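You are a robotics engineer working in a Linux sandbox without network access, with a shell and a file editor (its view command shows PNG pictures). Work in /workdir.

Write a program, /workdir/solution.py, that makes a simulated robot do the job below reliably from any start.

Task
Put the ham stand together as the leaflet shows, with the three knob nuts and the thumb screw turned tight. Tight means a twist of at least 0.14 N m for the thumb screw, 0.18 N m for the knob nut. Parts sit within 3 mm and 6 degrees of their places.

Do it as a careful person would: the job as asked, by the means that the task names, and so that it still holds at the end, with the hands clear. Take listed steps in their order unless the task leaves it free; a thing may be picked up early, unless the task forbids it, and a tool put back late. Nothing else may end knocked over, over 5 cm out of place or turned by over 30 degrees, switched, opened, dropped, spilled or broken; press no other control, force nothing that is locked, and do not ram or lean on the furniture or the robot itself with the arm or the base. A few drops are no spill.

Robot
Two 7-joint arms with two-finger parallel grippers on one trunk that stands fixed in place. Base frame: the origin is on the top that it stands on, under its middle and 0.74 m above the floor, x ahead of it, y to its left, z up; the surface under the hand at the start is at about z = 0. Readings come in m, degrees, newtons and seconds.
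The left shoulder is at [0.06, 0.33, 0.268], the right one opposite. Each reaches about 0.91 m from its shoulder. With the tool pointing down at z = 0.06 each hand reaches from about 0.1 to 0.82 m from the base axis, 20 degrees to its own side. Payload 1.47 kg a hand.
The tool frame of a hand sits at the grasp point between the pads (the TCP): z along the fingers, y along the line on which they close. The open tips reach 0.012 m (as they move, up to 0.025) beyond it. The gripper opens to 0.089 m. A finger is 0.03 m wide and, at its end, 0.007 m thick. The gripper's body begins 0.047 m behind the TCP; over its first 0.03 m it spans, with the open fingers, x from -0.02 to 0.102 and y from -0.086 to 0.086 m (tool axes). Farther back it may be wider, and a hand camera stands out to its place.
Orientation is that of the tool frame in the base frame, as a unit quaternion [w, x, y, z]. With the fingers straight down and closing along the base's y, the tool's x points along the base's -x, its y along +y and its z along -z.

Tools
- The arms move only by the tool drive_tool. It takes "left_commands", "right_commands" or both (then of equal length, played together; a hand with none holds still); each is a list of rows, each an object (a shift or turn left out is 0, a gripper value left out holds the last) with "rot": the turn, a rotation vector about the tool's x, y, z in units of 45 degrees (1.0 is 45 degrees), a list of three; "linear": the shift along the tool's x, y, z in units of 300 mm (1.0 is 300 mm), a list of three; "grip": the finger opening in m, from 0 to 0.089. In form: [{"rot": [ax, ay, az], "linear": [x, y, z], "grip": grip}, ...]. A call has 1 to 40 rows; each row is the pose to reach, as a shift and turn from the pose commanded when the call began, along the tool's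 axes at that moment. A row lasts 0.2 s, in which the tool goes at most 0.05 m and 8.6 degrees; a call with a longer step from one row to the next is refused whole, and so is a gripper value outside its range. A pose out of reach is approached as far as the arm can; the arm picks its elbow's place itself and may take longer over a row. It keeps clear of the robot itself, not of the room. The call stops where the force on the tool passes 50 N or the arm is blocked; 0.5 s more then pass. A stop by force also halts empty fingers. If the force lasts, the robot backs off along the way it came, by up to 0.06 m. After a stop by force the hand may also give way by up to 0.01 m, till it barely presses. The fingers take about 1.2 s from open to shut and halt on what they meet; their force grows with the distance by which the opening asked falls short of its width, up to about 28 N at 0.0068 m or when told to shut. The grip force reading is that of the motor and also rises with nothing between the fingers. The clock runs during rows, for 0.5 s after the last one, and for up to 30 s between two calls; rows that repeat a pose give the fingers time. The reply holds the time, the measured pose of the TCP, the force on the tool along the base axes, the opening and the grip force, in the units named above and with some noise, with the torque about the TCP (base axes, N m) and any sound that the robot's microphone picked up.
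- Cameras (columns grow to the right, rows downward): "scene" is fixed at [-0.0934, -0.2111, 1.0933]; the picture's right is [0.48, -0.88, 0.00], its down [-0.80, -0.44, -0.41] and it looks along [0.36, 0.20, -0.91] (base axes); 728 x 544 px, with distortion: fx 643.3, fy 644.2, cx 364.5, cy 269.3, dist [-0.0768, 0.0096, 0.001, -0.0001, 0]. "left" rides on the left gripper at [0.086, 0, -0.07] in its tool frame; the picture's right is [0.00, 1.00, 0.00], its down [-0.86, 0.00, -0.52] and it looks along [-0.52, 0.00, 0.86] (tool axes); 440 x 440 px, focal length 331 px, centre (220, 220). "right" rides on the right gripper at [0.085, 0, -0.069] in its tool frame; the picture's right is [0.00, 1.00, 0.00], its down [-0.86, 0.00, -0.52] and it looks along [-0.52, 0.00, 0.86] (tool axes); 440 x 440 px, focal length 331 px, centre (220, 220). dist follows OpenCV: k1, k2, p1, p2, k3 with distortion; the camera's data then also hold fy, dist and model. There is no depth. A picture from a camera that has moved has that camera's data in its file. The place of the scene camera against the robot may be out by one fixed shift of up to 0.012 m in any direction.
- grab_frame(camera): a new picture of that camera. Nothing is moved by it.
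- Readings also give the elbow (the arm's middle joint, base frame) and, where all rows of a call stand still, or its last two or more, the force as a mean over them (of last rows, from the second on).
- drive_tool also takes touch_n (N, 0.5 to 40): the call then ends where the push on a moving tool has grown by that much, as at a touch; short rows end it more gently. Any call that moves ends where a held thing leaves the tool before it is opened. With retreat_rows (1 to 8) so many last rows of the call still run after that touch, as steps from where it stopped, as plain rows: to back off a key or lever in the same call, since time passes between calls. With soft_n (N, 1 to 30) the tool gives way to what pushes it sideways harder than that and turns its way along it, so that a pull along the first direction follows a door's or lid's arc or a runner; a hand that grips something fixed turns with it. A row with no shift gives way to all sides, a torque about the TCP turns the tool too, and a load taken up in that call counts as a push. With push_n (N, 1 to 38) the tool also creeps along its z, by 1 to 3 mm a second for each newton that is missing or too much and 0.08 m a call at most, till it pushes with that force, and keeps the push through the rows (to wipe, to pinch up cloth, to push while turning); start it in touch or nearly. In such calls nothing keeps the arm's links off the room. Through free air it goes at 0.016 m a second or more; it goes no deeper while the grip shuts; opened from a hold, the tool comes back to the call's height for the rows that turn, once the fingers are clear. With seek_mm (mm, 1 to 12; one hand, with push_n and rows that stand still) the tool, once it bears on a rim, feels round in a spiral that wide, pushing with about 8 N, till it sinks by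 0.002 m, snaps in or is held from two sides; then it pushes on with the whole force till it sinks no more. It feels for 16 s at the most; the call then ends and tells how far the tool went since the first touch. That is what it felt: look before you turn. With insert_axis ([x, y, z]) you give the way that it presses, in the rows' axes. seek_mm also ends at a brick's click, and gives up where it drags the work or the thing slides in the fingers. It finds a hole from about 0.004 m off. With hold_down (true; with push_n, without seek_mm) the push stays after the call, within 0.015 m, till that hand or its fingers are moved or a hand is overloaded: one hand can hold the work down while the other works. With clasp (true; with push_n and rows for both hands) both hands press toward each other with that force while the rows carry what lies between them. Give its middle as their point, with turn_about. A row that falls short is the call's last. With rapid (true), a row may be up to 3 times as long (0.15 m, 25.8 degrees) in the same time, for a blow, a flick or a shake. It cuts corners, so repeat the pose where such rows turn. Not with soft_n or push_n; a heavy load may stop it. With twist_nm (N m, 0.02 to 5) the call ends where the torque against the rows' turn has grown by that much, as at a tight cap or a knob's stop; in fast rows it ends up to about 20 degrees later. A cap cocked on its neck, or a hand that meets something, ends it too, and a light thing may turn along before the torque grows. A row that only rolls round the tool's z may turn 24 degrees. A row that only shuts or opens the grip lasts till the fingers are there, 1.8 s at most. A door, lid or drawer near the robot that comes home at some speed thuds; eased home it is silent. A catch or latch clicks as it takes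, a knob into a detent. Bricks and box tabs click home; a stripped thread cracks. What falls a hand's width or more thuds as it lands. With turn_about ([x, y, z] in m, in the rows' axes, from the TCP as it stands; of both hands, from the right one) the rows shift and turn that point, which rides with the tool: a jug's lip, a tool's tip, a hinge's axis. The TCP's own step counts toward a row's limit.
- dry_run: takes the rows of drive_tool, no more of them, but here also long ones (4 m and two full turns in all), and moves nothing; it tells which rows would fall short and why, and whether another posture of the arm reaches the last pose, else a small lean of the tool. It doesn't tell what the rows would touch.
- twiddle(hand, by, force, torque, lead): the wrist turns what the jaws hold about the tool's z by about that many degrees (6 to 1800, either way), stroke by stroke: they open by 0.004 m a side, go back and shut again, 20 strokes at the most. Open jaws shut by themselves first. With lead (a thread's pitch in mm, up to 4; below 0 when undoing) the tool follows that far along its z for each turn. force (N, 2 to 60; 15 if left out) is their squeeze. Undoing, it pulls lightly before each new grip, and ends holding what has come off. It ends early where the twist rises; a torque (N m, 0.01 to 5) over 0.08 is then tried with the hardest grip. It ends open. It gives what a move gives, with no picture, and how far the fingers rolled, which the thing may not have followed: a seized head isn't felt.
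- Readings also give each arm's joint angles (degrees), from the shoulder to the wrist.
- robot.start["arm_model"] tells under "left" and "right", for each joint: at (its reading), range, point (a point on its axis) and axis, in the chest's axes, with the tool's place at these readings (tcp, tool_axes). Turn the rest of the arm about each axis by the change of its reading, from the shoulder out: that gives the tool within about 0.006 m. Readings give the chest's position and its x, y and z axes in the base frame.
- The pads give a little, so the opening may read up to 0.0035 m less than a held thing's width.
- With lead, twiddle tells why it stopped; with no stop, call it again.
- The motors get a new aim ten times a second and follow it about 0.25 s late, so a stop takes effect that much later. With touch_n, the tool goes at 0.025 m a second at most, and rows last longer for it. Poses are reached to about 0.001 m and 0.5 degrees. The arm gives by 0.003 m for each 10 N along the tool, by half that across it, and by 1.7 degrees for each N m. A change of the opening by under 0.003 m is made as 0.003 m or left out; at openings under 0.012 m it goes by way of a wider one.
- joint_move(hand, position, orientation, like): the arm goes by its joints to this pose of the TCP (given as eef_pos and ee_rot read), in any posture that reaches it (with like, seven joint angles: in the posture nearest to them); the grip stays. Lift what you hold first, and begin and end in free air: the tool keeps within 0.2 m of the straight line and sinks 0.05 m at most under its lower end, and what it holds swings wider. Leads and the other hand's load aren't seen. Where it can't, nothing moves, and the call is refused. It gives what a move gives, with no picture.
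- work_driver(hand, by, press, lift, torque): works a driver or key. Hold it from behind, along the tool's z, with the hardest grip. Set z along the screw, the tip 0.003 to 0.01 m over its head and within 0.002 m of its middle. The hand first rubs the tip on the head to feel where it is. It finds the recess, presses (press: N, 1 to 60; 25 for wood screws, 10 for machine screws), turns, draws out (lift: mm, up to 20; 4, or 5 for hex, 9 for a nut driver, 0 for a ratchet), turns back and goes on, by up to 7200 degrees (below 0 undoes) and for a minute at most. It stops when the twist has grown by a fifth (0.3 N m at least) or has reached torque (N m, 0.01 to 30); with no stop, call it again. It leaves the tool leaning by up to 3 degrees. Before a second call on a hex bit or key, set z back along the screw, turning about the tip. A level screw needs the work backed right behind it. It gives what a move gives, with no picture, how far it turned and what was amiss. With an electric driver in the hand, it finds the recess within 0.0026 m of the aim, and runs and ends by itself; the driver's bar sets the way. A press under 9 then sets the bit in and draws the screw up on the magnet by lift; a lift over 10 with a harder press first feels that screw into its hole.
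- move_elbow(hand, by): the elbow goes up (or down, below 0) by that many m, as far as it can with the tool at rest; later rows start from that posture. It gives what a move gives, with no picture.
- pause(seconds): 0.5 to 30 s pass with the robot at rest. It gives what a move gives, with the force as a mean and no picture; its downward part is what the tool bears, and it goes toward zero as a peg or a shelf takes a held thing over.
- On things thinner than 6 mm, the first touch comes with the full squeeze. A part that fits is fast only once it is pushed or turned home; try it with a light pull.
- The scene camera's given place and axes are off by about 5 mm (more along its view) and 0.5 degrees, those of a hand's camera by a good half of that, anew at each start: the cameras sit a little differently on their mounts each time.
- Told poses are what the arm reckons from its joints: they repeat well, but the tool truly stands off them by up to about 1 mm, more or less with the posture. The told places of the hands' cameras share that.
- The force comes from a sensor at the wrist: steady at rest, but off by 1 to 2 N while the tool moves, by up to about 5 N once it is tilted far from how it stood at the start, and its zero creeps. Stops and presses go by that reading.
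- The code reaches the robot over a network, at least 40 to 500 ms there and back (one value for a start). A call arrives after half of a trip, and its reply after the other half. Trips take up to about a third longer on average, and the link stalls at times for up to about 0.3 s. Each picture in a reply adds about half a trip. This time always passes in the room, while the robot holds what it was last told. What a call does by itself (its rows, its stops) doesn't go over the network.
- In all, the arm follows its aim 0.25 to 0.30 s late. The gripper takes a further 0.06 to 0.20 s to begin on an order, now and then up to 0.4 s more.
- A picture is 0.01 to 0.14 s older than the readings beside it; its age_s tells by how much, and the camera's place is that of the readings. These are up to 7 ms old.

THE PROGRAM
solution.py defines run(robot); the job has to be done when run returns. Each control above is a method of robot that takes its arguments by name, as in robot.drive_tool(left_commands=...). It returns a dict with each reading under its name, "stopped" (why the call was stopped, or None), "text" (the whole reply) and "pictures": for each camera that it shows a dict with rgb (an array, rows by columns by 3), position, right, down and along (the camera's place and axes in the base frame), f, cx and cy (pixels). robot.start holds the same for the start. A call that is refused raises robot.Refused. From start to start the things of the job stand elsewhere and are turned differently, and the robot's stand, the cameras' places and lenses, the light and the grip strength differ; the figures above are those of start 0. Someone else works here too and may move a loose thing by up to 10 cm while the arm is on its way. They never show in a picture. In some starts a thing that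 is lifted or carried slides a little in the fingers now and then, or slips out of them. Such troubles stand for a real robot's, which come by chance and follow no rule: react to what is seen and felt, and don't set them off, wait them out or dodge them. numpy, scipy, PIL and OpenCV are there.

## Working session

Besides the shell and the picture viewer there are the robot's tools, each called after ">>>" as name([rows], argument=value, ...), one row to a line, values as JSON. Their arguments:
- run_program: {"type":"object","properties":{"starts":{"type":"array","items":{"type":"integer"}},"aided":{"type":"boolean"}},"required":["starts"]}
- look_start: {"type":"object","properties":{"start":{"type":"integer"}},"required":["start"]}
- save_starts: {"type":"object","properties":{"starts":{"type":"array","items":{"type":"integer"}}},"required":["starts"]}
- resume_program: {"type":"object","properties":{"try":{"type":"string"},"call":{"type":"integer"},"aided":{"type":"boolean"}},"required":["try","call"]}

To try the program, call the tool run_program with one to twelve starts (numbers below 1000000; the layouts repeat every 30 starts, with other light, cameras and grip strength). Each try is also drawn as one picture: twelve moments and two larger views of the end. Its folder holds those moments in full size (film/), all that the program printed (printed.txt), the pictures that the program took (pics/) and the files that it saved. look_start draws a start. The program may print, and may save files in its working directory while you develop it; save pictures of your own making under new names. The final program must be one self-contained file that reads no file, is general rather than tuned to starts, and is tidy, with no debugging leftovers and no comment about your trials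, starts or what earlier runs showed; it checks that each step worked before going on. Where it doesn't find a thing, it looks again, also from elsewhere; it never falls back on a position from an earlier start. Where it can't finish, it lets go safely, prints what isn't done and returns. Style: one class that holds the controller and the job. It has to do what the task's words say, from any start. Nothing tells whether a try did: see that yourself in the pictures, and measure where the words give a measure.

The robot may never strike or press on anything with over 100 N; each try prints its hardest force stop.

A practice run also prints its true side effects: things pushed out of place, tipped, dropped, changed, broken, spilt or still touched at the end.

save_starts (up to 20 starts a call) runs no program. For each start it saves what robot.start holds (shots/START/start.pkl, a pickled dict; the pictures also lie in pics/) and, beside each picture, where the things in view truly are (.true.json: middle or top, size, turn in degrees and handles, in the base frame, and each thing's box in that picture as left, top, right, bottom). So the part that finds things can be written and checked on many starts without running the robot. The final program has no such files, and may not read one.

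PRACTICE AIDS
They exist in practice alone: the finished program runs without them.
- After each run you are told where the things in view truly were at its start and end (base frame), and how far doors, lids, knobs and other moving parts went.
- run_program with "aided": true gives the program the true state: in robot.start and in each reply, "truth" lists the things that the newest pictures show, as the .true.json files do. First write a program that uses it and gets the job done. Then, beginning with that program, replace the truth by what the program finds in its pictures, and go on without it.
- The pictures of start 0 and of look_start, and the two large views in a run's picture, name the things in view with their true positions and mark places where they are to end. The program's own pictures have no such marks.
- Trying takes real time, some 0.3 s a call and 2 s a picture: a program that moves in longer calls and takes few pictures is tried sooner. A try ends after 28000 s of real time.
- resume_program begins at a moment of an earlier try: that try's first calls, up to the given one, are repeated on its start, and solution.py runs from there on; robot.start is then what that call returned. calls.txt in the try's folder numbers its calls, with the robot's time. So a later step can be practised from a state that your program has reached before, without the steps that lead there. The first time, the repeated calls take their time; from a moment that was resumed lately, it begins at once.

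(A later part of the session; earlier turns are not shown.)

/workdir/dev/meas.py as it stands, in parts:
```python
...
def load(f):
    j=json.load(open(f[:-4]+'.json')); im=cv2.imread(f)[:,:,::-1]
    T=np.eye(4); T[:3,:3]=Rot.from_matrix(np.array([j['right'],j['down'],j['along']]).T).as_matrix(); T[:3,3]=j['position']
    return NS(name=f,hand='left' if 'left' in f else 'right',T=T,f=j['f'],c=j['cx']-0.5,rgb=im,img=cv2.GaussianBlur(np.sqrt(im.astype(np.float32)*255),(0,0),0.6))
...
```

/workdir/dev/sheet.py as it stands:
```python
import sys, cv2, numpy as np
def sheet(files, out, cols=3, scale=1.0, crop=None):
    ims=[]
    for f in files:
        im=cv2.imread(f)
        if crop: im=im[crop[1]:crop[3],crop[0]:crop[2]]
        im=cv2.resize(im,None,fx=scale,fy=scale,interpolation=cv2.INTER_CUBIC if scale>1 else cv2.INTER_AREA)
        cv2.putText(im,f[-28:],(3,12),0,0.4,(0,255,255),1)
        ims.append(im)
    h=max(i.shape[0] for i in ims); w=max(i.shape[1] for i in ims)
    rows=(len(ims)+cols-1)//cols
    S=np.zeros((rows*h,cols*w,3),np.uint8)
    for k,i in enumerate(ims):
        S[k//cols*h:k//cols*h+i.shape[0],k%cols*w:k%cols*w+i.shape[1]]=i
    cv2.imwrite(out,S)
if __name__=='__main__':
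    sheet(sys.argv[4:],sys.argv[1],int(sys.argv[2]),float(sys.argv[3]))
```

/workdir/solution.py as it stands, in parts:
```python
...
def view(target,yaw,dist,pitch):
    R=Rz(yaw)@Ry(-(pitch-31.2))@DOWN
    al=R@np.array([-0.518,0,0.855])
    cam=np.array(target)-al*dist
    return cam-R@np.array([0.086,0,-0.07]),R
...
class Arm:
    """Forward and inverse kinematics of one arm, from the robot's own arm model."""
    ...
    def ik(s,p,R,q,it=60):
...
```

>>> run_program(starts=[0,31,32,33,35,36,38,40,41,42,44,48], aided=true)

```text
start 0: the program crashed; ended at 22 s after 14 calls; force stops 0; side effects: none; picture: runs/011_start0/film.png
truly, at the start (base frame, m): ham stand board middle [0.295, 0.05, 0.029], turned -90.0 degrees; column middle [0.211, 0.318, 0.043], turned -100.0 degrees; square arm middle [0.255, 0.425, 0.067], turned -90.0 degrees; hoop middle [0.34, 0.425, 0.063], turned -90.0 degrees; cradle block middle [0.197, -0.224, 0.01], turned 17.0 degrees; swivel cradle middle [0.403, -0.447, 0.031], turned -106.0 degrees; drip dish middle [0.452, -0.202, 0.012], turned 7.0 degrees; knob nut middle [0.061, 0.087, 0.01], turned 35.0 degrees; knob nut middle [0.127, 0.075, 0.01], turned -21.0 degrees; knob nut middle [0.477, 0.035, 0.01], turned -87.0 degrees; thumb screw middle [0.446, -0.309, 0.019], turned -32.0 degrees; leaflet middle [0.632, -0.03, 0.133], turned -89.0 degrees
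truly, at the end (base frame, m): ham stand board middle [0.295, 0.05, 0.029], turned -90.0 degrees; column middle [0.211, 0.318, 0.043], turned -100.0 degrees; square arm middle [0.255, 0.425, 0.067], turned -90.0 degrees; hoop middle [0.34, 0.425, 0.063], turned -90.0 degrees; cradle block middle [0.197, -0.224, 0.01], turned 17.0 degrees; swivel cradle middle [0.403, -0.447, 0.031], turned -106.0 degrees; drip dish middle [0.452, -0.202, 0.012], turned 7.0 degrees; knob nut middle [0.061, 0.087, 0.01], turned 35.0 degrees; knob nut middle [0.127, 0.075, 0.01], turned -21.0 degrees; knob nut middle [0.477, 0.035, 0.01], turned -87.0 degrees; thumb screw middle [0.446, -0.309, 0.019], turned -32.0 degrees; leaflet middle [0.632, -0.03, 0.133], turned -89.0 degrees
AttributeError: 'NoneType' object has no attribute 'degrees'

The above exception was the direct cause of the following exception:

Traceback (most recent call last):
  File "solution.py", line 85, in run
    try: main(b)
         ~~~~^^^
  File "solution.py", line 135, in main
    p,R=view([0.4,0.15,0.39],90,0.33,85); jm('right',p,R,20,-100)
                                          ~~^^^^^^^^^^^^^^^^^^^^^
  File "solution.py", line 119, in jm
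    q=arms[h].ik(np.array(p),R,np.radians([th*arms[h].axis[0,2],-20,0,100,0,90,j7])); b.jmove(h,p,R,np.degrees(q))
                                                                                                    ~~~~~~~~~~^^^
TypeError: loop of ufunc does not support argument 0 of type NoneType which has no callable degrees method

start 31: the program ran to its end; ended at 18 s after 13 calls; force stops 0; side effects: none; picture: runs/011_start31/film.png
truly, at the start (base frame, m): ham stand board middle [0.244, -0.271, 0.029], turned -88.0 degrees; column middle [0.414, -0.018, 0.043], turned -2.0 degrees; hoop middle [0.29, 0.075, 0.063], turned -90.0 degrees; cradle block middle [0.11, -0.58, 0.01], turned 23.0 degrees; swivel cradle middle [0.064, -0.767, 0.031], turned 163.0 degrees; drip dish middle [0.474, -0.638, 0.012], turned 98.0 degrees; knob nut middle [0.0, -0.092, 0.01], turned -44.0 degrees; knob nut middle [0.376, -0.168, 0.01], turned -147.0 degrees; knob nut middle [0.431, -0.379, 0.01], turned 152.0 degrees; thumb screw middle [0.355, -0.781, 0.019], turned -99.0 degrees; leaflet middle [0.605, -0.249, 0.133], turned -90.0 degrees
truly, at the end (base frame, m): ham stand board middle [0.244, -0.271, 0.029], turned -88.0 degrees; column middle [0.414, -0.018, 0.043], turned -2.0 degrees; square arm middle [0.205, 0.075, 0.067], turned -90.0 degrees; hoop middle [0.29, 0.075, 0.063], turned -90.0 degrees; cradle block middle [0.11, -0.58, 0.01], turned 23.0 degrees; swivel cradle middle [0.064, -0.767, 0.031], turned 163.0 degrees; drip dish middle [0.474, -0.638, 0.012], turned 98.0 degrees; knob nut middle [0.0, -0.092, 0.01], turned -44.0 degrees; knob nut middle [0.376, -0.168, 0.01], turned -147.0 degrees; knob nut middle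 [0.431, -0.379, 0.01], turned 152.0 degrees; thumb screw middle [0.355, -0.781, 0.019], turned -99.0 degrees

start 32: the program ran to its end; ended at 15 s after 13 calls; force stops 0; side effects: none; picture: runs/011_start32/film.png
truly, at the start (base frame, m): ham stand board middle [0.287, 0.057, 0.029], turned -88.0 degrees; column middle [0.508, 0.342, 0.043], turned 90.0 degrees; square arm middle [0.255, 0.425, 0.067], turned -90.0 degrees; hoop middle [0.34, 0.425, 0.063], turned -90.0 degrees; cradle block middle [0.282, -0.214, 0.01], turned 1.0 degrees; swivel cradle middle [0.484, -0.355, 0.022], turned -25.0 degrees; drip dish middle [0.45, -0.124, 0.012], turned 154.0 degrees; knob nut middle [0.432, 0.408, 0.01], turned 38.0 degrees; knob nut middle [0.439, 0.228, 0.01], turned 121.0 degrees; knob nut middle [0.096, -0.069, 0.01], turned 51.0 degrees; thumb screw middle [0.163, -0.204, 0.019], turned -138.0 degrees; leaflet middle [0.644, -0.024, 0.133], turned -88.0 degrees
truly, at the end (base frame, m): ham stand board middle [0.287, 0.057, 0.029], turned -88.0 degrees; column middle [0.508, 0.342, 0.043], turned 90.0 degrees; square arm middle [0.255, 0.425, 0.067], turned -90.0 degrees; hoop middle [0.34, 0.425, 0.063], turned -90.0 degrees; cradle block middle [0.282, -0.214, 0.01], turned 1.0 degrees; swivel cradle middle [0.484, -0.355, 0.022], turned -25.0 degrees; drip dish middle [0.45, -0.124, 0.012], turned 154.0 degrees; knob nut middle [0.432, 0.408, 0.01], turned 38.0 degrees; knob nut middle [0.439, 0.228, 0.01], turned 121.0 degrees; knob nut middle [0.096, -0.069, 0.01], turned 51.0 degrees; thumb screw middle [0.163, -0.204, 0.019], turned -138.0 degrees

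start 33: the program ran to its end; ended at 15 s after 13 calls; force stops 0; side effects: none; picture: runs/011_start33/film.png
truly, at the start (base frame, m): ham stand board middle [0.306, 0.073, 0.029], turned -91.0 degrees; column middle [0.291, 0.539, 0.043], turned -100.0 degrees; square arm middle [0.255, 0.425, 0.067], turned -90.0 degrees; hoop middle [0.34, 0.425, 0.063], turned -90.0 degrees; cradle block middle [0.216, -0.206, 0.01], turned -24.0 degrees; swivel cradle middle [0.258, -0.413, 0.031], turned -52.0 degrees; drip dish middle [0.583, -0.278, 0.012], turned 134.0 degrees; knob nut middle [0.31, 0.332, 0.01], turned -121.0 degrees; knob nut middle [0.45, -0.072, 0.01], turned -79.0 degrees; thumb screw middle [0.38, -0.396, 0.019], turned -41.0 degrees; leaflet middle [0.606, 0.031, 0.133], turned -93.0 degrees
truly, at the end (base frame, m): ham stand board middle [0.306, 0.073, 0.029], turned -91.0 degrees; column middle [0.291, 0.539, 0.043], turned -100.0 degrees; square arm middle [0.255, 0.425, 0.067], turned -90.0 degrees; cradle block middle [0.216, -0.206, 0.01], turned -24.0 degrees; swivel cradle middle [0.258, -0.413, 0.031], turned -52.0 degrees; drip dish middle [0.583, -0.278, 0.012], turned 134.0 degrees; knob nut middle [0.31, 0.332, 0.01], turned -121.0 degrees; knob nut middle [0.16, -0.098, 0.01], turned -35.0 degrees; knob nut middle [0.45, -0.072, 0.01], turned -79.0 degrees; thumb screw middle [0.38, -0.396, 0.019], turned -41.0 degrees

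start 35: the program ran to its end; ended at 18 s after 13 calls; force stops 0; side effects: none; picture: runs/011_start35/film.png
truly, at the start (base frame, m): ham stand board middle [0.279, 0.218, 0.029], turned -87.0 degrees; column middle [0.07, 0.584, 0.043], turned -74.0 degrees; square arm middle [0.205, 0.575, 0.067], turned -90.0 degrees; hoop middle [0.29, 0.575, 0.063], turned -90.0 degrees; cradle block middle [0.037, -0.16, 0.01], turned -106.0 degrees; swivel cradle middle [0.344, -0.237, 0.031], turned 60.0 degrees; drip dish middle [0.476, -0.149, 0.012], turned 139.0 degrees; knob nut middle [0.439, 0.054, 0.01], turned 71.0 degrees; knob nut middle [0.371, 0.446, 0.01], turned -76.0 degrees; knob nut middle [0.45, 0.219, 0.01], turned 78.0 degrees; thumb screw middle [0.099, -0.043, 0.019], turned 75.0 degrees; leaflet middle [0.615, 0.146, 0.133], turned -91.0 degrees
truly, at the end (base frame, m): ham stand board middle [0.279, 0.218, 0.029], turned -87.0 degrees; column middle [0.07, 0.584, 0.043], turned -74.0 degrees; square arm middle [0.205, 0.575, 0.067], turned -90.0 degrees; hoop middle [0.29, 0.575, 0.063], turned -90.0 degrees; cradle block middle [0.037, -0.16, 0.01], turned -106.0 degrees; swivel cradle middle [0.344, -0.237, 0.031], turned 60.0 degrees; drip dish middle [0.476, -0.149, 0.012], turned 139.0 degrees; knob nut middle [0.439, 0.054, 0.01], turned 71.0 degrees; knob nut middle [0.371, 0.446, 0.01], turned -76.0 degrees; knob nut middle [0.45, 0.219, 0.01], turned 78.0 degrees; thumb screw middle [0.099, -0.043, 0.019], turned 75.0 degrees

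start 36: the program ran to its end; ended at 13 s after 13 calls; force stops 0; side effects: none; picture: runs/011_start36/film.png
truly, at the start (base frame, m): ham stand board middle [0.261, 0.279, 0.029], turned -91.0 degrees; column middle [0.439, 0.484, 0.043], turned -1.0 degrees; square arm middle [0.255, 0.625, 0.067], turned -90.0 degrees; hoop middle [0.34, 0.625, 0.063], turned -90.0 degrees; cradle block middle [0.41, -0.031, 0.01], turned -28.0 degrees; swivel cradle middle [0.06, 0.128, 0.031], turned -29.0 degrees; drip dish middle [0.117, -0.099, 0.012], turned 155.0 degrees; knob nut middle [0.412, 0.337, 0.01], turned -25.0 degrees; knob nut middle [0.397, 0.175, 0.01], turned -29.0 degrees; knob nut middle [0.404, 0.101, 0.01], turned 69.0 degrees; thumb screw middle [0.231, -0.053, 0.019], turned -178.0 degrees; leaflet middle [0.641, 0.297, 0.133], turned -89.0 degrees
truly, at the end (base frame, m): ham stand board middle [0.261, 0.279, 0.029], turned -91.0 degrees; column middle [0.439, 0.484, 0.043], turned -1.0 degrees; square arm middle [0.255, 0.625, 0.067], turned -90.0 degrees; hoop middle [0.34, 0.625, 0.063], turned -90.0 degrees; cradle block middle [0.41, -0.031, 0.01], turned -28.0 degrees; swivel cradle middle [0.06, 0.128, 0.031], turned -29.0 degrees; drip dish middle [0.117, -0.099, 0.012], turned 155.0 degrees; knob nut middle [0.412, 0.337, 0.01], turned -25.0 degrees; knob nut middle [0.397, 0.175, 0.01], turned -29.0 degrees; knob nut middle [0.404, 0.101, 0.01], turned 69.0 degrees; thumb screw middle [0.231, -0.053, 0.019], turned -178.0 degrees

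start 38: the program ran to its end; ended at 14 s after 13 calls; force stops 0; side effects: none; picture: runs/011_start38/film.png
truly, at the start (base frame, m): ham stand board middle [0.295, 0.05, 0.029], turned -90.0 degrees; column middle [0.376, 0.3, 0.043], turned -99.0 degrees; square arm middle [0.255, 0.425, 0.067], turned -90.0 degrees; hoop middle [0.34, 0.425, 0.063], turned -90.0 degrees; cradle block middle [0.126, -0.216, 0.01], turned -2.0 degrees; swivel cradle middle [0.403, -0.411, 0.031], turned 158.0 degrees; drip dish middle [0.454, -0.252, 0.012], turned 99.0 degrees; knob nut middle [0.475, 0.065, 0.01], turned -5.0 degrees; knob nut middle [0.255, 0.327, 0.01], turned -59.0 degrees; knob nut middle [0.424, -0.083, 0.01], turned -35.0 degrees; thumb screw middle [0.227, -0.384, 0.012], turned 59.0 degrees; leaflet middle [0.634, 0.157, 0.133], turned -93.0 degrees
truly, at the end (base frame, m): ham stand board middle [0.295, 0.05, 0.029], turned -90.0 degrees; column middle [0.376, 0.3, 0.043], turned -99.0 degrees; square arm middle [0.255, 0.425, 0.067], turned -90.0 degrees; hoop middle [0.34, 0.425, 0.063], turned -90.0 degrees; cradle block middle [0.126, -0.216, 0.01], turned -2.0 degrees; swivel cradle middle [0.403, -0.411, 0.031], turned 158.0 degrees; drip dish middle [0.454, -0.252, 0.012], turned 99.0 degrees; knob nut middle [0.475, 0.065, 0.01], turned -5.0 degrees; knob nut middle [0.255, 0.327, 0.01], turned -59.0 degrees; knob nut middle [0.424, -0.083, 0.01], turned -35.0 degrees; thumb screw middle [0.227, -0.384, 0.012], turned 59.0 degrees

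start 40: the program ran to its end; ended at 16 s after 13 calls; force stops 0; side effects: none; picture: runs/011_start40/film.png
truly, at the start (base frame, m): ham stand board middle [0.29, 0.052, 0.029], turned -90.0 degrees; column middle [0.506, 0.308, 0.043], turned -121.0 degrees; square arm middle [0.255, 0.425, 0.067], turned -90.0 degrees; hoop middle [0.34, 0.425, 0.063], turned -90.0 degrees; cradle block middle [0.122, -0.17, 0.01], turned -91.0 degrees; swivel cradle middle [0.355, -0.335, 0.037], turned -90.0 degrees; drip dish middle [0.379, -0.214, 0.012], turned -2.0 degrees; knob nut middle [0.479, -0.043, 0.01], turned -61.0 degrees; knob nut middle [0.471, 0.148, 0.01], turned 75.0 degrees; knob nut middle [0.477, -0.265, 0.01], turned -66.0 degrees; thumb screw middle [0.213, -0.44, 0.019], turned -140.0 degrees; leaflet middle [0.66, -0.011, 0.133], turned -90.0 degrees
truly, at the end (base frame, m): ham stand board middle [0.29, 0.052, 0.029], turned -90.0 degrees; column middle [0.506, 0.308, 0.043], turned -121.0 degrees; square arm middle [0.255, 0.425, 0.067], turned -90.0 degrees; cradle block middle [0.122, -0.17, 0.01], turned -91.0 degrees; swivel cradle middle [0.355, -0.335, 0.037], turned -90.0 degrees; drip dish middle [0.379, -0.214, 0.012], turned -2.0 degrees; knob nut middle [0.479, -0.043, 0.01], turned -61.0 degrees; knob nut middle [0.471, 0.148, 0.01], turned 75.0 degrees; knob nut middle [0.477, -0.265, 0.01], turned -66.0 degrees; thumb screw middle [0.213, -0.44, 0.019], turned -140.0 degrees

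start 41: the program ran to its end; ended at 15 s after 13 calls; force stops 0; side effects: none; picture: runs/011_start41/film.png
truly, at the start (base frame, m): ham stand board middle [0.213, 0.076, 0.029], turned -95.0 degrees; column middle [0.435, 0.265, 0.043], turned 137.0 degrees; square arm middle [0.255, 0.425, 0.067], turned -90.0 degrees; hoop middle [0.34, 0.425, 0.063], turned -90.0 degrees; cradle block middle [0.303, -0.195, 0.01], turned -176.0 degrees; swivel cradle middle [0.204, -0.273, 0.022], turned 136.0 degrees; drip dish middle [0.487, -0.259, 0.012], turned 167.0 degrees; knob nut middle [0.408, 0.075, 0.01], turned -108.0 degrees; knob nut middle [0.527, 0.41, 0.01], turned 13.0 degrees; knob nut middle [0.465, -0.076, 0.01], turned 71.0 degrees; thumb screw middle [0.33, -0.453, 0.019], turned 50.0 degrees; leaflet middle [0.635, 0.066, 0.133], turned -91.0 degrees
truly, at the end (base frame, m): ham stand board middle [0.213, 0.076, 0.029], turned -95.0 degrees; column middle [0.435, 0.265, 0.043], turned 137.0 degrees; square arm middle [0.255, 0.425, 0.067], turned -90.0 degrees; hoop middle [0.34, 0.425, 0.063], turned -90.0 degrees; cradle block middle [0.303, -0.195, 0.01], turned -176.0 degrees; swivel cradle middle [0.204, -0.273, 0.022], turned 136.0 degrees; drip dish middle [0.487, -0.259, 0.012], turned 167.0 degrees; knob nut middle [0.408, 0.075, 0.01], turned -108.0 degrees; knob nut middle [0.465, -0.076, 0.01], turned 71.0 degrees; thumb screw middle [0.33, -0.453, 0.019], turned 50.0 degrees

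start 42: the program ran to its end; ended at 22 s after 13 calls; force stops 0; side effects: none; picture: runs/011_start42/film.png
truly, at the start (base frame, m): ham stand board middle [0.284, 0.15, 0.029], turned -90.0 degrees; column middle [0.302, 0.44, 0.043], turned -93.0 degrees; square arm middle [0.255, 0.525, 0.067], turned -90.0 degrees; hoop middle [0.34, 0.525, 0.063], turned -90.0 degrees; cradle block middle [0.177, -0.146, 0.01], turned -9.0 degrees; swivel cradle middle [0.448, -0.241, 0.031], turned 122.0 degrees; drip dish middle [0.418, 0.14, 0.012], turned 1.0 degrees; knob nut middle [0.458, 0.243, 0.01], turned -38.0 degrees; knob nut middle [0.358, -0.119, 0.01], turned -51.0 degrees; knob nut middle [0.489, 0.092, 0.01], turned 60.0 degrees; leaflet middle [0.641, 0.267, 0.133], turned -95.0 degrees
truly, at the end (base frame, m): ham stand board middle [0.284, 0.15, 0.029], turned -90.0 degrees; column middle [0.302, 0.44, 0.043], turned -93.0 degrees; square arm middle [0.255, 0.525, 0.067], turned -90.0 degrees; hoop middle [0.34, 0.525, 0.063], turned -90.0 degrees; cradle block middle [0.177, -0.146, 0.01], turned -9.0 degrees; swivel cradle middle [0.448, -0.241, 0.031], turned 122.0 degrees; drip dish middle [0.418, 0.14, 0.012], turned 1.0 degrees; knob nut middle [0.458, 0.243, 0.01], turned -38.0 degrees; knob nut middle [0.358, -0.119, 0.01], turned -51.0 degrees; knob nut middle [0.489, 0.092, 0.01], turned 60.0 degrees; thumb screw middle [0.04, -0.205, 0.019], turned 18.0 degrees

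start 44: the program ran to its end; ended at 14 s after 13 calls; force stops 0; side effects: none; picture: runs/011_start44/film.png
truly, at the start (base frame, m): ham stand board middle [0.26, -0.088, 0.029], turned 0.0 degrees; column middle [0.271, 0.44, 0.043], turned 110.0 degrees; square arm middle [0.255, 0.325, 0.067], turned -90.0 degrees; hoop middle [0.34, 0.325, 0.063], turned -90.0 degrees; cradle block middle [0.303, -0.275, 0.01], turned 11.0 degrees; swivel cradle middle [0.44, -0.43, 0.031], turned 167.0 degrees; drip dish middle [0.427, -0.285, 0.012], turned 1.0 degrees; knob nut middle [0.441, 0.208, 0.01], turned -48.0 degrees; knob nut middle [0.212, 0.138, 0.01], turned -87.0 degrees; knob nut middle [0.382, 0.101, 0.01], turned 13.0 degrees; thumb screw middle [0.263, -0.38, 0.019], turned -19.0 degrees; leaflet middle [0.619, -0.084, 0.133], turned -85.0 degrees
truly, at the end (base frame, m): ham stand board middle [0.26, -0.088, 0.029], turned 0.0 degrees; column middle [0.271, 0.44, 0.043], turned 110.0 degrees; square arm middle [0.255, 0.325, 0.067], turned -90.0 degrees; cradle block middle [0.303, -0.275, 0.01], turned 11.0 degrees; swivel cradle middle [0.44, -0.43, 0.031], turned 167.0 degrees; drip dish middle [0.427, -0.285, 0.012], turned 1.0 degrees; knob nut middle [0.441, 0.208, 0.01], turned -48.0 degrees; knob nut middle [0.212, 0.138, 0.01], turned -87.0 degrees; knob nut middle [0.382, 0.101, 0.01], turned 13.0 degrees; thumb screw middle [0.263, -0.38, 0.019], turned -19.0 degrees

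start 48: the program ran to its end; ended at 12 s after 13 calls; force stops 0; side effects: none; picture: runs/011_start48/film.png
truly, at the start (base frame, m): ham stand board middle [0.275, 0.19, 0.029], turned -83.0 degrees; column middle [0.206, 0.473, 0.043], turned -73.0 degrees; square arm middle [0.205, 0.575, 0.067], turned -90.0 degrees; hoop middle [0.29, 0.575, 0.063], turned -90.0 degrees; cradle block middle [0.213, -0.07, 0.01], turned -169.0 degrees; swivel cradle middle [0.03, -0.138, 0.031], turned 120.0 degrees; drip dish middle [0.383, -0.085, 0.012], turned -116.0 degrees; knob nut middle [0.342, 0.451, 0.01], turned -78.0 degrees; knob nut middle [0.444, 0.244, 0.01], turned 19.0 degrees; knob nut middle [0.087, 0.186, 0.01], turned -9.0 degrees; thumb screw middle [0.017, 0.095, 0.019], turned -25.0 degrees; leaflet middle [0.602, 0.167, 0.133], turned -86.0 degrees
truly, at the end (base frame, m): ham stand board middle [0.275, 0.19, 0.029], turned -83.0 degrees; column middle [0.206, 0.473, 0.043], turned -73.0 degrees; square arm middle [0.205, 0.575, 0.067], turned -90.0 degrees; hoop middle [0.29, 0.575, 0.063], turned -90.0 degrees; cradle block middle [0.213, -0.07, 0.01], turned -169.0 degrees; swivel cradle middle [0.03, -0.138, 0.031], turned 120.0 degrees; drip dish middle [0.383, -0.085, 0.012], turned -116.0 degrees; knob nut middle [0.444, 0.244, 0.01], turned 19.0 degrees; knob nut middle [0.087, 0.186, 0.01], turned -9.0 degrees; thumb screw middle [0.017, 0.095, 0.019], turned -25.0 degrees
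```

```bash
cd /workdir; ls runs; python3 dev/sheet.py tmp/a.png 3 1.3 $(ls runs/011_start0/pics/*right.png | tail -6)
```

```text
003_start0
004_start9
005_start9
006_start9
007_start9
008_start9
009_start23
009_start28
009_start4
009_start7
010_start9
011_start0
011_start31
011_start32
011_start33
011_start35
011_start36
011_start38
011_start40
011_start41
011_start42
011_start44
011_start48
```

View /workdir/tmp/a.png

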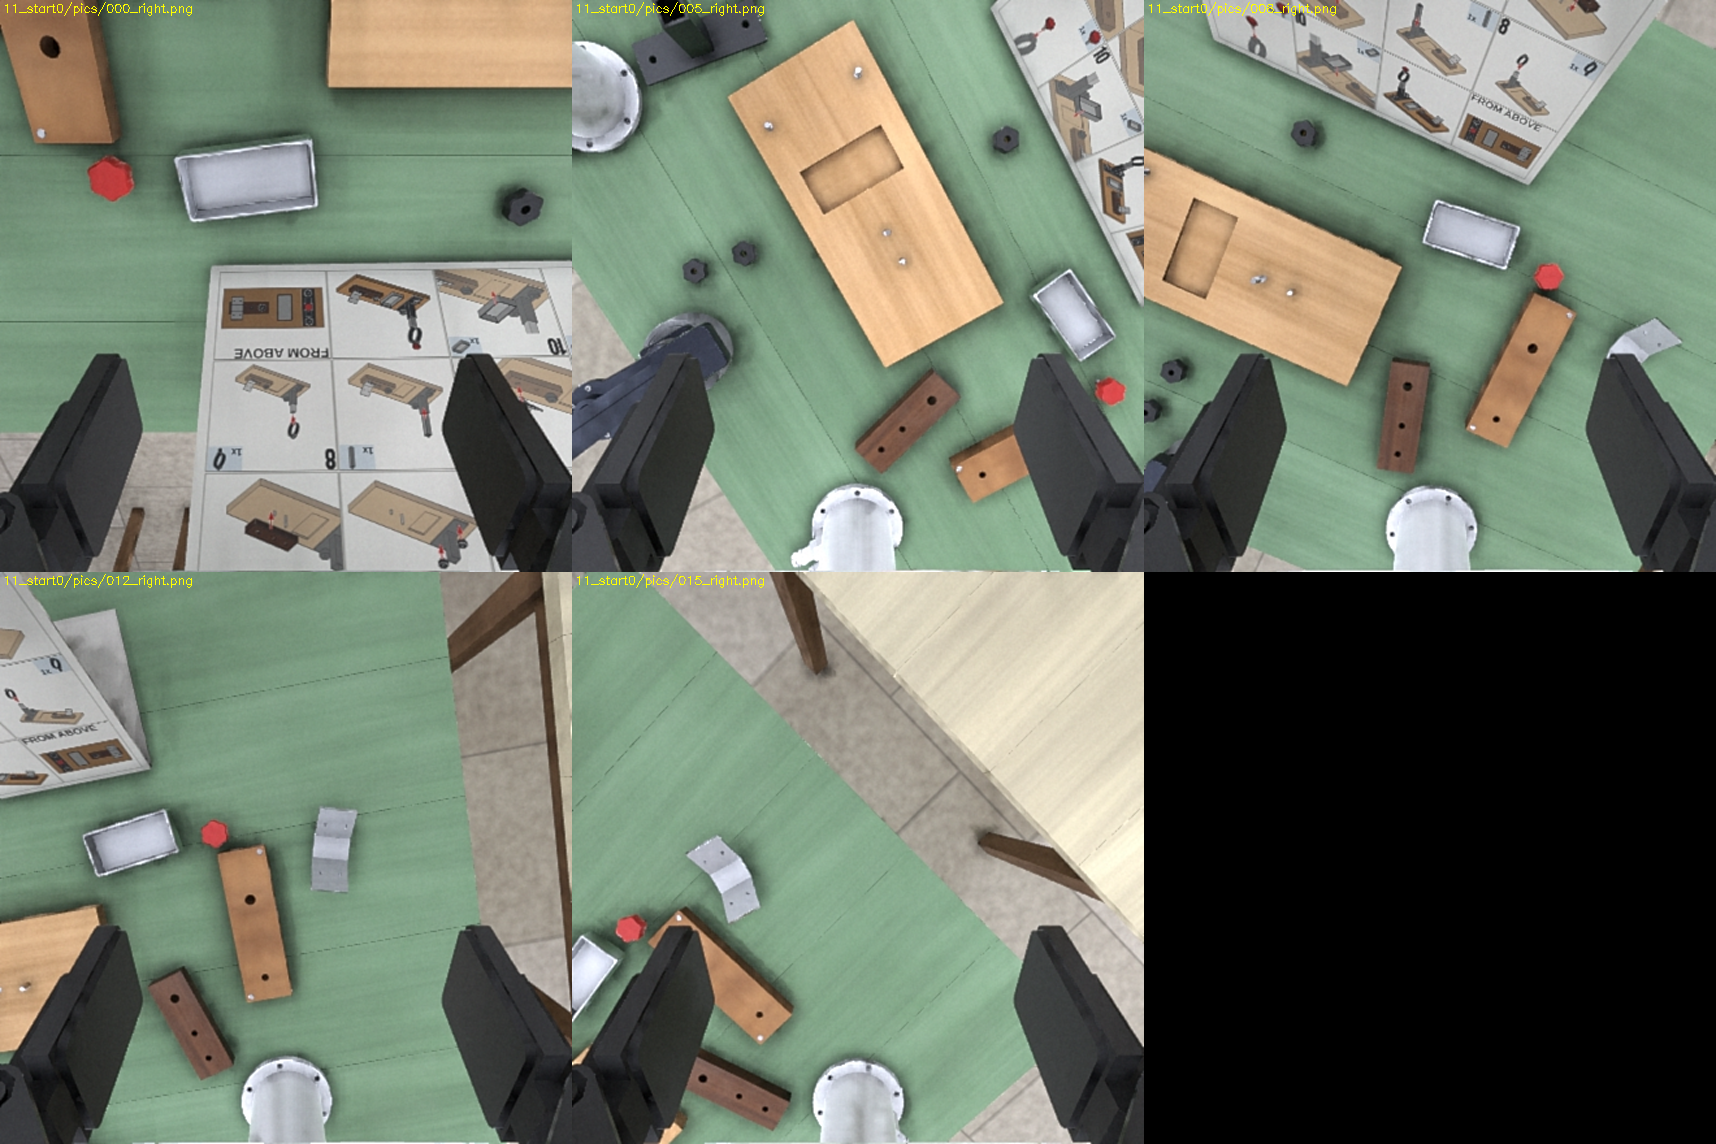

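```bash
cd /workdir && python3 - <<'EOF'
exec(open('/workdir/solution.py').read())
st=pickle.load(open('/workdir/shots/0/start.pkl','rb'))
a=Arm(st['arm_model']['right'],np.array(st['chest position']))
for yaw,pitch in((90,85),(90,70),(70,80),(50,80)):
    p,R=view([0.4,0.15,0.39],yaw,0.33,pitch)
    for j7 in(-150,-100,100,150):
        q=a.ik(p,R,np.radians([20,-20,0,100,0,90,j7])); print(yaw,pitch,p.round(3),None if q is None else np.degrees(q).round())
EOF
```

```text
90 85 [ 0.4   -0.071  0.447] None
90 85 [ 0.4   -0.071  0.447] None
90 85 [ 0.4   -0.071  0.447] [ 27. -26. -10. 123.  50.  71.  95.]
90 85 [ 0.4   -0.071  0.447] [ 42. -28. -21. 124.  44.  66.  99.]
90 70 [ 0.4   -0.049  0.502] None
90 70 [ 0.4   -0.049  0.502] None
90 70 [ 0.4   -0.049  0.502] [ 24. -19.  -2. 102.  35.  81. 111.]
90 70 [ 0.4   -0.049  0.502] [ 35. -19. -10. 103.  32.  80. 114.]
70 80 [ 0.326 -0.053  0.466] [  98.  -65.  -35.  135.  -36.   54. -175.]
70 80 [ 0.326 -0.053  0.466] [  98.  -65.  -35.  135.  -36.   54. -175.]
70 80 [ 0.326 -0.053  0.466] [ 23. -47.   6. 135.  41.  58. 127.]
70 80 [ 0.326 -0.053  0.466] [ 36. -47.  -1. 136.  32.  53. 133.]
50 80 [ 0.261 -0.015  0.466] [  48.  -53.    8.  141.    3.   43. -175.]
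50 80 [ 0.261 -0.015  0.466] [  58.  -53.    2.  141.   -8.   43. -167.]
50 80 [ 0.261 -0.015  0.466] [ 19. -60.  24. 139.  36.  51. 160.]
50 80 [ 0.261 -0.015  0.466] [ 30. -57.  19. 141.  24.  46. 169.]
```

```bash
cd /workdir && sed -i "s/jm('right',p,R,20,-100)/jm('right',p,R,20,100)/" dev/e6.py && cat dev/base.py dev/kin.py dev/e6.py | sed "s/if n in('dry_run','grab_frame'): print.*/pass/" > solution.py
```

```text
(no output)
```

>>> run_program(starts=[0,43,45,46,50,52,54,55,56,57,58,59], aided=true)

```text
start 0: the program ran to its end; ended at 49 s after 30 calls; force stops 0; side effects: none; picture: runs/012_start0/film.png
truly, at the start (base frame, m): ham stand board middle [0.295, 0.05, 0.029], turned -90.0 degrees; column middle [0.211, 0.318, 0.043], turned -100.0 degrees; square arm middle [0.255, 0.425, 0.067], turned -90.0 degrees; hoop middle [0.34, 0.425, 0.063], turned -90.0 degrees; cradle block middle [0.197, -0.224, 0.01], turned 17.0 degrees; swivel cradle middle [0.403, -0.447, 0.031], turned -106.0 degrees; drip dish middle [0.452, -0.202, 0.012], turned 7.0 degrees; knob nut middle [0.061, 0.087, 0.01], turned 35.0 degrees; knob nut middle [0.127, 0.075, 0.01], turned -21.0 degrees; knob nut middle [0.477, 0.035, 0.01], turned -87.0 degrees; thumb screw middle [0.446, -0.309, 0.019], turned -32.0 degrees; leaflet middle [0.632, -0.03, 0.133], turned -89.0 degrees
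truly, at the end (base frame, m): ham stand board middle [0.295, 0.05, 0.029], turned -90.0 degrees; column middle [0.211, 0.318, 0.043], turned -100.0 degrees; square arm middle [0.255, 0.425, 0.067], turned -90.0 degrees; hoop middle [0.34, 0.425, 0.063], turned -90.0 degrees; cradle block middle [0.197, -0.224, 0.01], turned 17.0 degrees; drip dish middle [0.452, -0.202, 0.012], turned 7.0 degrees; knob nut middle [0.061, 0.087, 0.01], turned 35.0 degrees; knob nut middle [0.127, 0.075, 0.01], turned -21.0 degrees; knob nut middle [0.477, 0.035, 0.01], turned -87.0 degrees; thumb screw middle [0.446, -0.309, 0.019], turned -32.0 degrees; leaflet middle [0.632, -0.03, 0.133], turned -89.0 degrees

start 43: the program ran to its end; ended at 15 s after 13 calls; force stops 0; side effects: none; picture: runs/012_start43/film.png
truly, at the start (base frame, m): ham stand board middle [0.295, 0.15, 0.029], turned -90.0 degrees; column middle [0.164, 0.541, 0.043], turned -21.0 degrees; square arm middle [0.255, 0.525, 0.067], turned -90.0 degrees; hoop middle [0.34, 0.525, 0.063], turned -90.0 degrees; cradle block middle [0.309, -0.116, 0.01], turned -164.0 degrees; swivel cradle middle [0.421, -0.334, 0.031], turned 77.0 degrees; drip dish middle [0.447, -0.079, 0.012], turned 16.0 degrees; knob nut middle [0.165, 0.166, 0.01], turned -158.0 degrees; knob nut middle [0.479, 0.042, 0.01], turned 4.0 degrees; knob nut middle [0.445, 0.293, 0.01], turned 67.0 degrees; thumb screw middle [0.141, -0.011, 0.019], turned 79.0 degrees; leaflet middle [0.639, 0.192, 0.133], turned -85.0 degrees
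truly, at the end (base frame, m): ham stand board middle [0.295, 0.15, 0.029], turned -90.0 degrees; column middle [0.164, 0.541, 0.043], turned -21.0 degrees; square arm middle [0.255, 0.525, 0.067], turned -90.0 degrees; hoop middle [0.34, 0.525, 0.063], turned -90.0 degrees; cradle block middle [0.309, -0.116, 0.01], turned -164.0 degrees; swivel cradle middle [0.421, -0.334, 0.031], turned 77.0 degrees; drip dish middle [0.447, -0.079, 0.012], turned 16.0 degrees; knob nut middle [0.165, 0.166, 0.01], turned -158.0 degrees; knob nut middle [0.479, 0.042, 0.01], turned 4.0 degrees; knob nut middle [0.445, 0.293, 0.01], turned 67.0 degrees; thumb screw middle [0.141, -0.011, 0.019], turned 79.0 degrees

start 45: the program ran to its end; ended at 15 s after 13 calls; force stops 0; side effects: none; picture: runs/012_start45/film.png
truly, at the start (base frame, m): ham stand board middle [0.289, 0.189, 0.029], turned -85.0 degrees; column middle [0.065, 0.487, 0.043], turned 6.0 degrees; square arm middle [0.255, 0.525, 0.067], turned -90.0 degrees; hoop middle [0.34, 0.525, 0.063], turned -90.0 degrees; cradle block middle [0.273, -0.096, 0.01], turned 6.0 degrees; swivel cradle middle [0.204, -0.208, 0.031], turned -135.0 degrees; drip dish middle [0.486, -0.154, 0.012], turned 107.0 degrees; knob nut middle [0.434, 0.194, 0.01], turned -102.0 degrees; knob nut middle [0.458, 0.307, 0.01], turned -71.0 degrees; knob nut middle [0.486, 0.165, 0.01], turned 3.0 degrees; thumb screw middle [0.472, -0.334, 0.019], turned 31.0 degrees; leaflet middle [0.645, 0.15, 0.133], turned -90.0 degrees
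truly, at the end (base frame, m): ham stand board middle [0.289, 0.189, 0.029], turned -85.0 degrees; column middle [0.065, 0.487, 0.043], turned 6.0 degrees; square arm middle [0.255, 0.525, 0.067], turned -90.0 degrees; hoop middle [0.34, 0.525, 0.063], turned -90.0 degrees; cradle block middle [0.273, -0.096, 0.01], turned 6.0 degrees; swivel cradle middle [0.204, -0.208, 0.031], turned -135.0 degrees; drip dish middle [0.486, -0.154, 0.012], turned 107.0 degrees; knob nut middle [0.434, 0.194, 0.01], turned -102.0 degrees; knob nut middle [0.458, 0.307, 0.01], turned -71.0 degrees; knob nut middle [0.486, 0.165, 0.01], turned 3.0 degrees; thumb screw middle [0.472, -0.334, 0.019], turned 31.0 degrees

start 46: the program ran to its end; ended at 16 s after 13 calls; force stops 0; side effects: none; picture: runs/012_start46/film.png
truly, at the start (base frame, m): ham stand board middle [0.325, -0.272, 0.029], turned -83.0 degrees; column middle [0.379, 0.015, 0.043], turned 134.0 degrees; square arm middle [0.255, 0.125, 0.067], turned -90.0 degrees; hoop middle [0.34, 0.125, 0.063], turned -90.0 degrees; cradle block middle [0.116, -0.587, 0.01], turned -105.0 degrees; swivel cradle middle [0.218, -0.769, 0.031], turned 141.0 degrees; drip dish middle [0.561, -0.421, 0.012], turned -66.0 degrees; knob nut middle [0.262, 0.052, 0.01], turned 56.0 degrees; knob nut middle [0.232, -0.01, 0.01], turned -49.0 degrees; knob nut middle [0.156, -0.134, 0.01], turned -15.0 degrees; thumb screw middle [0.346, -0.741, 0.019], turned 126.0 degrees; leaflet middle [0.629, -0.138, 0.133], turned -93.0 degrees
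truly, at the end (base frame, m): ham stand board middle [0.325, -0.272, 0.029], turned -83.0 degrees; column middle [0.379, 0.015, 0.043], turned 134.0 degrees; square arm middle [0.255, 0.125, 0.067], turned -90.0 degrees; hoop middle [0.34, 0.125, 0.063], turned -90.0 degrees; cradle block middle [0.116, -0.587, 0.01], turned -105.0 degrees; swivel cradle middle [0.218, -0.769, 0.031], turned 141.0 degrees; drip dish middle [0.561, -0.421, 0.012], turned -66.0 degrees; knob nut middle [0.262, 0.052, 0.01], turned 56.0 degrees; knob nut middle [0.232, -0.01, 0.01], turned -49.0 degrees; knob nut middle [0.156, -0.134, 0.01], turned -15.0 degrees; thumb screw middle [0.346, -0.741, 0.019], turned 126.0 degrees

start 50: the program ran to its end; ended at 17 s after 13 calls; force stops 0; side effects: none; picture: runs/012_start50/film.png
truly, at the start (base frame, m): ham stand board middle [0.31, 0.163, 0.029], turned -89.0 degrees; column middle [0.294, 0.441, 0.043], turned 83.0 degrees; square arm middle [0.255, 0.525, 0.067], turned -90.0 degrees; hoop middle [0.34, 0.525, 0.063], turned -90.0 degrees; cradle block middle [0.276, -0.129, 0.01], turned 11.0 degrees; swivel cradle middle [0.447, -0.248, 0.031], turned -63.0 degrees; drip dish middle [0.558, -0.098, 0.012], turned -62.0 degrees; knob nut middle [0.462, 0.239, 0.01], turned 133.0 degrees; knob nut middle [0.432, 0.456, 0.01], turned -15.0 degrees; thumb screw middle [0.102, -0.03, 0.019], turned 23.0 degrees; leaflet middle [0.643, 0.199, 0.133], turned -90.0 degrees
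truly, at the end (base frame, m): ham stand board middle [0.31, 0.163, 0.029], turned -89.0 degrees; column middle [0.294, 0.441, 0.043], turned 83.0 degrees; square arm middle [0.255, 0.525, 0.067], turned -90.0 degrees; hoop middle [0.34, 0.525, 0.063], turned -90.0 degrees; cradle block middle [0.276, -0.129, 0.01], turned 11.0 degrees; swivel cradle middle [0.447, -0.248, 0.031], turned -63.0 degrees; drip dish middle [0.558, -0.098, 0.012], turned -62.0 degrees; knob nut middle [0.462, 0.239, 0.01], turned 133.0 degrees; knob nut middle [0.432, 0.456, 0.01], turned -15.0 degrees; knob nut middle [0.13, 0.132, 0.01], turned -18.0 degrees; thumb screw middle [0.102, -0.03, 0.019], turned 23.0 degrees

start 52: the program ran to its end; ended at 21 s after 13 calls; force stops 0; side effects: none; picture: runs/012_start52/film.png
truly, at the start (base frame, m): ham stand board middle [0.252, 0.057, 0.029], turned 82.0 degrees; column middle [0.331, 0.326, 0.043], turned -93.0 degrees; square arm middle [0.255, 0.425, 0.067], turned -90.0 degrees; hoop middle [0.34, 0.425, 0.063], turned -90.0 degrees; cradle block middle [0.578, -0.224, 0.01], turned -18.0 degrees; swivel cradle middle [0.302, -0.213, 0.031], turned 112.0 degrees; drip dish middle [0.458, 0.071, 0.012], turned 150.0 degrees; knob nut middle [0.395, 0.236, 0.01], turned -86.0 degrees; knob nut middle [0.468, -0.031, 0.01], turned 62.0 degrees; knob nut middle [0.478, 0.236, 0.01], turned -115.0 degrees; leaflet middle [0.646, 0.095, 0.133], turned -88.0 degrees
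truly, at the end (base frame, m): ham stand board middle [0.252, 0.057, 0.029], turned 82.0 degrees; column middle [0.331, 0.326, 0.043], turned -93.0 degrees; square arm middle [0.255, 0.425, 0.067], turned -90.0 degrees; hoop middle [0.34, 0.425, 0.063], turned -90.0 degrees; cradle block middle [0.578, -0.224, 0.01], turned -18.0 degrees; swivel cradle middle [0.302, -0.213, 0.031], turned 112.0 degrees; drip dish middle [0.458, 0.071, 0.012], turned 150.0 degrees; knob nut middle [0.395, 0.236, 0.01], turned -86.0 degrees; knob nut middle [0.468, -0.031, 0.01], turned 62.0 degrees; knob nut middle [0.478, 0.236, 0.01], turned -115.0 degrees; thumb screw middle [0.1, -0.132, 0.019], turned 0.0 degrees

start 54: the program ran to its end; ended at 16 s after 13 calls; force stops 0; side effects: none; picture: runs/012_start54/film.png
truly, at the start (base frame, m): ham stand board middle [0.295, 0.05, 0.029], turned -90.0 degrees; column middle [0.257, 0.331, 0.043], turned -119.0 degrees; square arm middle [0.255, 0.425, 0.067], turned -90.0 degrees; hoop middle [0.34, 0.425, 0.063], turned -90.0 degrees; cradle block middle [0.236, -0.23, 0.01], turned 172.0 degrees; swivel cradle middle [0.35, -0.401, 0.021], turned -149.0 degrees; drip dish middle [0.498, -0.275, 0.012], turned 115.0 degrees; knob nut middle [0.289, 0.494, 0.01], turned -45.0 degrees; knob nut middle [0.447, 0.207, 0.01], turned -52.0 degrees; knob nut middle [0.147, 0.005, 0.01], turned 147.0 degrees; thumb screw middle [0.435, -0.158, 0.019], turned -104.0 degrees; leaflet middle [0.639, 0.028, 0.133], turned -93.0 degrees
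truly, at the end (base frame, m): ham stand board middle [0.295, 0.05, 0.029], turned -90.0 degrees; column middle [0.257, 0.331, 0.043], turned -119.0 degrees; square arm middle [0.255, 0.425, 0.067], turned -90.0 degrees; hoop middle [0.34, 0.425, 0.063], turned -90.0 degrees; cradle block middle [0.236, -0.23, 0.01], turned 172.0 degrees; swivel cradle middle [0.35, -0.401, 0.021], turned -149.0 degrees; drip dish middle [0.498, -0.275, 0.012], turned 115.0 degrees; knob nut middle [0.289, 0.494, 0.01], turned -45.0 degrees; knob nut middle [0.447, 0.207, 0.01], turned -52.0 degrees; knob nut middle [0.147, 0.005, 0.01], turned 147.0 degrees; thumb screw middle [0.435, -0.158, 0.019], turned -104.0 degrees

start 55: the program ran to its end; ended at 14 s after 13 calls; force stops 0; side effects: none; picture: runs/012_start55/film.png
truly, at the start (base frame, m): ham stand board middle [0.258, 0.272, 0.029], turned -81.0 degrees; column middle [0.17, 0.54, 0.043], turned 96.0 degrees; square arm middle [0.255, 0.625, 0.067], turned -90.0 degrees; hoop middle [0.34, 0.625, 0.063], turned -90.0 degrees; cradle block middle [0.213, -0.033, 0.01], turned -10.0 degrees; swivel cradle middle [0.293, -0.187, 0.031], turned 18.0 degrees; drip dish middle [0.517, -0.101, 0.012], turned 174.0 degrees; knob nut middle [0.435, 0.434, 0.01], turned 16.0 degrees; knob nut middle [0.429, 0.1, 0.01], turned 41.0 degrees; knob nut middle [0.472, 0.167, 0.01], turned -142.0 degrees; leaflet middle [0.637, 0.265, 0.133], turned -92.0 degrees
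truly, at the end (base frame, m): ham stand board middle [0.258, 0.272, 0.029], turned -81.0 degrees; column middle [0.17, 0.54, 0.043], turned 96.0 degrees; square arm middle [0.255, 0.625, 0.067], turned -90.0 degrees; hoop middle [0.34, 0.625, 0.063], turned -90.0 degrees; cradle block middle [0.213, -0.033, 0.01], turned -10.0 degrees; swivel cradle middle [0.293, -0.187, 0.031], turned 18.0 degrees; drip dish middle [0.517, -0.101, 0.012], turned 174.0 degrees; knob nut middle [0.435, 0.434, 0.01], turned 16.0 degrees; knob nut middle [0.429, 0.1, 0.01], turned 41.0 degrees; knob nut middle [0.472, 0.167, 0.01], turned -142.0 degrees; thumb screw middle [0.105, -0.124, 0.019], turned -140.0 degrees

start 56: the program ran to its end; ended at 15 s after 13 calls; force stops 0; side effects: none; picture: runs/012_start56/film.png
truly, at the start (base frame, m): ham stand board middle [0.245, 0.195, 0.029], turned 77.0 degrees; column middle [0.415, 0.645, 0.043], turned 109.0 degrees; square arm middle [0.255, 0.525, 0.067], turned -90.0 degrees; hoop middle [0.34, 0.525, 0.063], turned -90.0 degrees; cradle block middle [0.206, -0.095, 0.01], turned -2.0 degrees; swivel cradle middle [0.336, -0.304, 0.031], turned 48.0 degrees; drip dish middle [0.489, -0.182, 0.012], turned 174.0 degrees; knob nut middle [0.459, 0.293, 0.01], turned -151.0 degrees; knob nut middle [0.448, 0.076, 0.01], turned -97.0 degrees; knob nut middle [0.346, -0.076, 0.01], turned 120.0 degrees; leaflet middle [0.652, 0.15, 0.133], turned -92.0 degrees
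truly, at the end (base frame, m): ham stand board middle [0.245, 0.195, 0.029], turned 77.0 degrees; column middle [0.415, 0.645, 0.043], turned 109.0 degrees; square arm middle [0.255, 0.525, 0.067], turned -90.0 degrees; hoop middle [0.34, 0.525, 0.063], turned -90.0 degrees; cradle block middle [0.206, -0.095, 0.01], turned -2.0 degrees; swivel cradle middle [0.336, -0.304, 0.031], turned 48.0 degrees; drip dish middle [0.489, -0.182, 0.012], turned 174.0 degrees; knob nut middle [0.459, 0.293, 0.01], turned -151.0 degrees; knob nut middle [0.448, 0.076, 0.01], turned -97.0 degrees; knob nut middle [0.346, -0.076, 0.01], turned 120.0 degrees; thumb screw middle [0.175, -0.265, 0.019], turned 156.0 degrees

start 57: the program ran to its end; ended at 16 s after 13 calls; force stops 0; side effects: none; picture: runs/012_start57/film.png
truly, at the start (base frame, m): ham stand board middle [0.245, 0.2, 0.029], turned -90.0 degrees; column middle [0.417, 0.456, 0.043], turned 97.0 degrees; square arm middle [0.205, 0.575, 0.067], turned -90.0 degrees; hoop middle [0.29, 0.575, 0.063], turned -90.0 degrees; cradle block middle [0.198, -0.104, 0.01], turned -13.0 degrees; swivel cradle middle [0.284, -0.256, 0.031], turned 18.0 degrees; drip dish middle [0.43, 0.077, 0.012], turned -179.0 degrees; knob nut middle [0.077, 0.236, 0.01], turned -95.0 degrees; knob nut middle [0.457, 0.205, 0.01], turned 159.0 degrees; knob nut middle [0.331, -0.063, 0.01], turned -90.0 degrees; thumb screw middle [0.078, -0.212, 0.019], turned -14.0 degrees; leaflet middle [0.597, 0.168, 0.133], turned -88.0 degrees
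truly, at the end (base frame, m): ham stand board middle [0.245, 0.2, 0.029], turned -90.0 degrees; column middle [0.417, 0.456, 0.043], turned 97.0 degrees; square arm middle [0.205, 0.575, 0.067], turned -90.0 degrees; hoop middle [0.29, 0.575, 0.063], turned -90.0 degrees; cradle block middle [0.198, -0.104, 0.01], turned -13.0 degrees; swivel cradle middle [0.284, -0.256, 0.031], turned 18.0 degrees; drip dish middle [0.43, 0.077, 0.012], turned -179.0 degrees; knob nut middle [0.077, 0.236, 0.01], turned -95.0 degrees; knob nut middle [0.457, 0.205, 0.01], turned 159.0 degrees; knob nut middle [0.331, -0.063, 0.01], turned -90.0 degrees; thumb screw middle [0.078, -0.212, 0.019], turned -14.0 degrees

start 58: the program ran to its end; ended at 15 s after 13 calls; force stops 0; side effects: none; picture: runs/012_start58/film.png
truly, at the start (base frame, m): ham stand board middle [0.416, 0.049, 0.029], turned 89.0 degrees; column middle [0.613, -0.209, 0.043], turned -146.0 degrees; square arm middle [0.445, -0.325, 0.067], turned 90.0 degrees; hoop middle [0.36, -0.325, 0.063], turned 90.0 degrees; cradle block middle [0.617, 0.281, 0.01], turned 47.0 degrees; swivel cradle middle [0.486, 0.54, 0.031], turned 64.0 degrees; drip dish middle [0.42, 0.322, 0.012], turned -128.0 degrees; knob nut middle [0.414, -0.208, 0.01], turned -126.0 degrees; knob nut middle [0.176, 0.301, 0.01], turned 40.0 degrees; knob nut middle [0.557, -0.05, 0.01], turned 81.0 degrees; thumb screw middle [0.225, 0.387, 0.019], turned 34.0 degrees; leaflet middle [0.184, -0.023, 0.133], turned 91.0 degrees
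truly, at the end (base frame, m): ham stand board middle [0.416, 0.049, 0.029], turned 89.0 degrees; column middle [0.613, -0.209, 0.043], turned -146.0 degrees; square arm middle [0.445, -0.325, 0.067], turned 90.0 degrees; hoop middle [0.36, -0.325, 0.063], turned 90.0 degrees; cradle block middle [0.617, 0.281, 0.01], turned 47.0 degrees; swivel cradle middle [0.486, 0.54, 0.031], turned 64.0 degrees; drip dish middle [0.42, 0.322, 0.012], turned -128.0 degrees; knob nut middle [0.414, -0.208, 0.01], turned -126.0 degrees; knob nut middle [0.176, 0.301, 0.01], turned 40.0 degrees; knob nut middle [0.557, -0.05, 0.01], turned 81.0 degrees; thumb screw middle [0.225, 0.387, 0.019], turned 34.0 degrees; leaflet middle [0.184, -0.023, 0.133], turned 91.0 degrees

start 59: the program ran to its end; ended at 15 s after 13 calls; force stops 0; side effects: none; picture: runs/012_start59/film.png
truly, at the start (base frame, m): ham stand board middle [0.218, 0.077, 0.029], turned -96.0 degrees; column middle [0.207, 0.368, 0.043], turned -74.0 degrees; square arm middle [0.205, 0.475, 0.067], turned -90.0 degrees; hoop middle [0.29, 0.475, 0.063], turned -90.0 degrees; cradle block middle [0.173, -0.202, 0.01], turned -176.0 degrees; swivel cradle middle [0.302, -0.386, 0.031], turned 81.0 degrees; drip dish middle [0.412, -0.147, 0.012], turned 145.0 degrees; knob nut middle [0.393, 0.303, 0.01], turned -75.0 degrees; knob nut middle [0.398, 0.404, 0.01], turned 137.0 degrees; knob nut middle [0.421, 0.011, 0.01], turned 4.0 degrees; thumb screw middle [0.016, -0.215, 0.019], turned -24.0 degrees; leaflet middle [0.608, 0.087, 0.133], turned -92.0 degrees
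truly, at the end (base frame, m): ham stand board middle [0.218, 0.077, 0.029], turned -96.0 degrees; column middle [0.207, 0.368, 0.043], turned -74.0 degrees; square arm middle [0.205, 0.475, 0.067], turned -90.0 degrees; hoop middle [0.29, 0.475, 0.063], turned -90.0 degrees; cradle block middle [0.173, -0.202, 0.01], turned -176.0 degrees; swivel cradle middle [0.302, -0.386, 0.031], turned 81.0 degrees; drip dish middle [0.412, -0.147, 0.012], turned 145.0 degrees; knob nut middle [0.393, 0.303, 0.01], turned -75.0 degrees; knob nut middle [0.398, 0.404, 0.01], turned 137.0 degrees; knob nut middle [0.421, 0.011, 0.01], turned 4.0 degrees; thumb screw middle [0.016, -0.215, 0.019], turned -24.0 degrees
```

```bash
cd /workdir; python3 dev/sheet.py tmp/a.png 3 1.3 $(ls runs/012_start0/pics/*right.png | tail -6)
```

```text
(no output)
```

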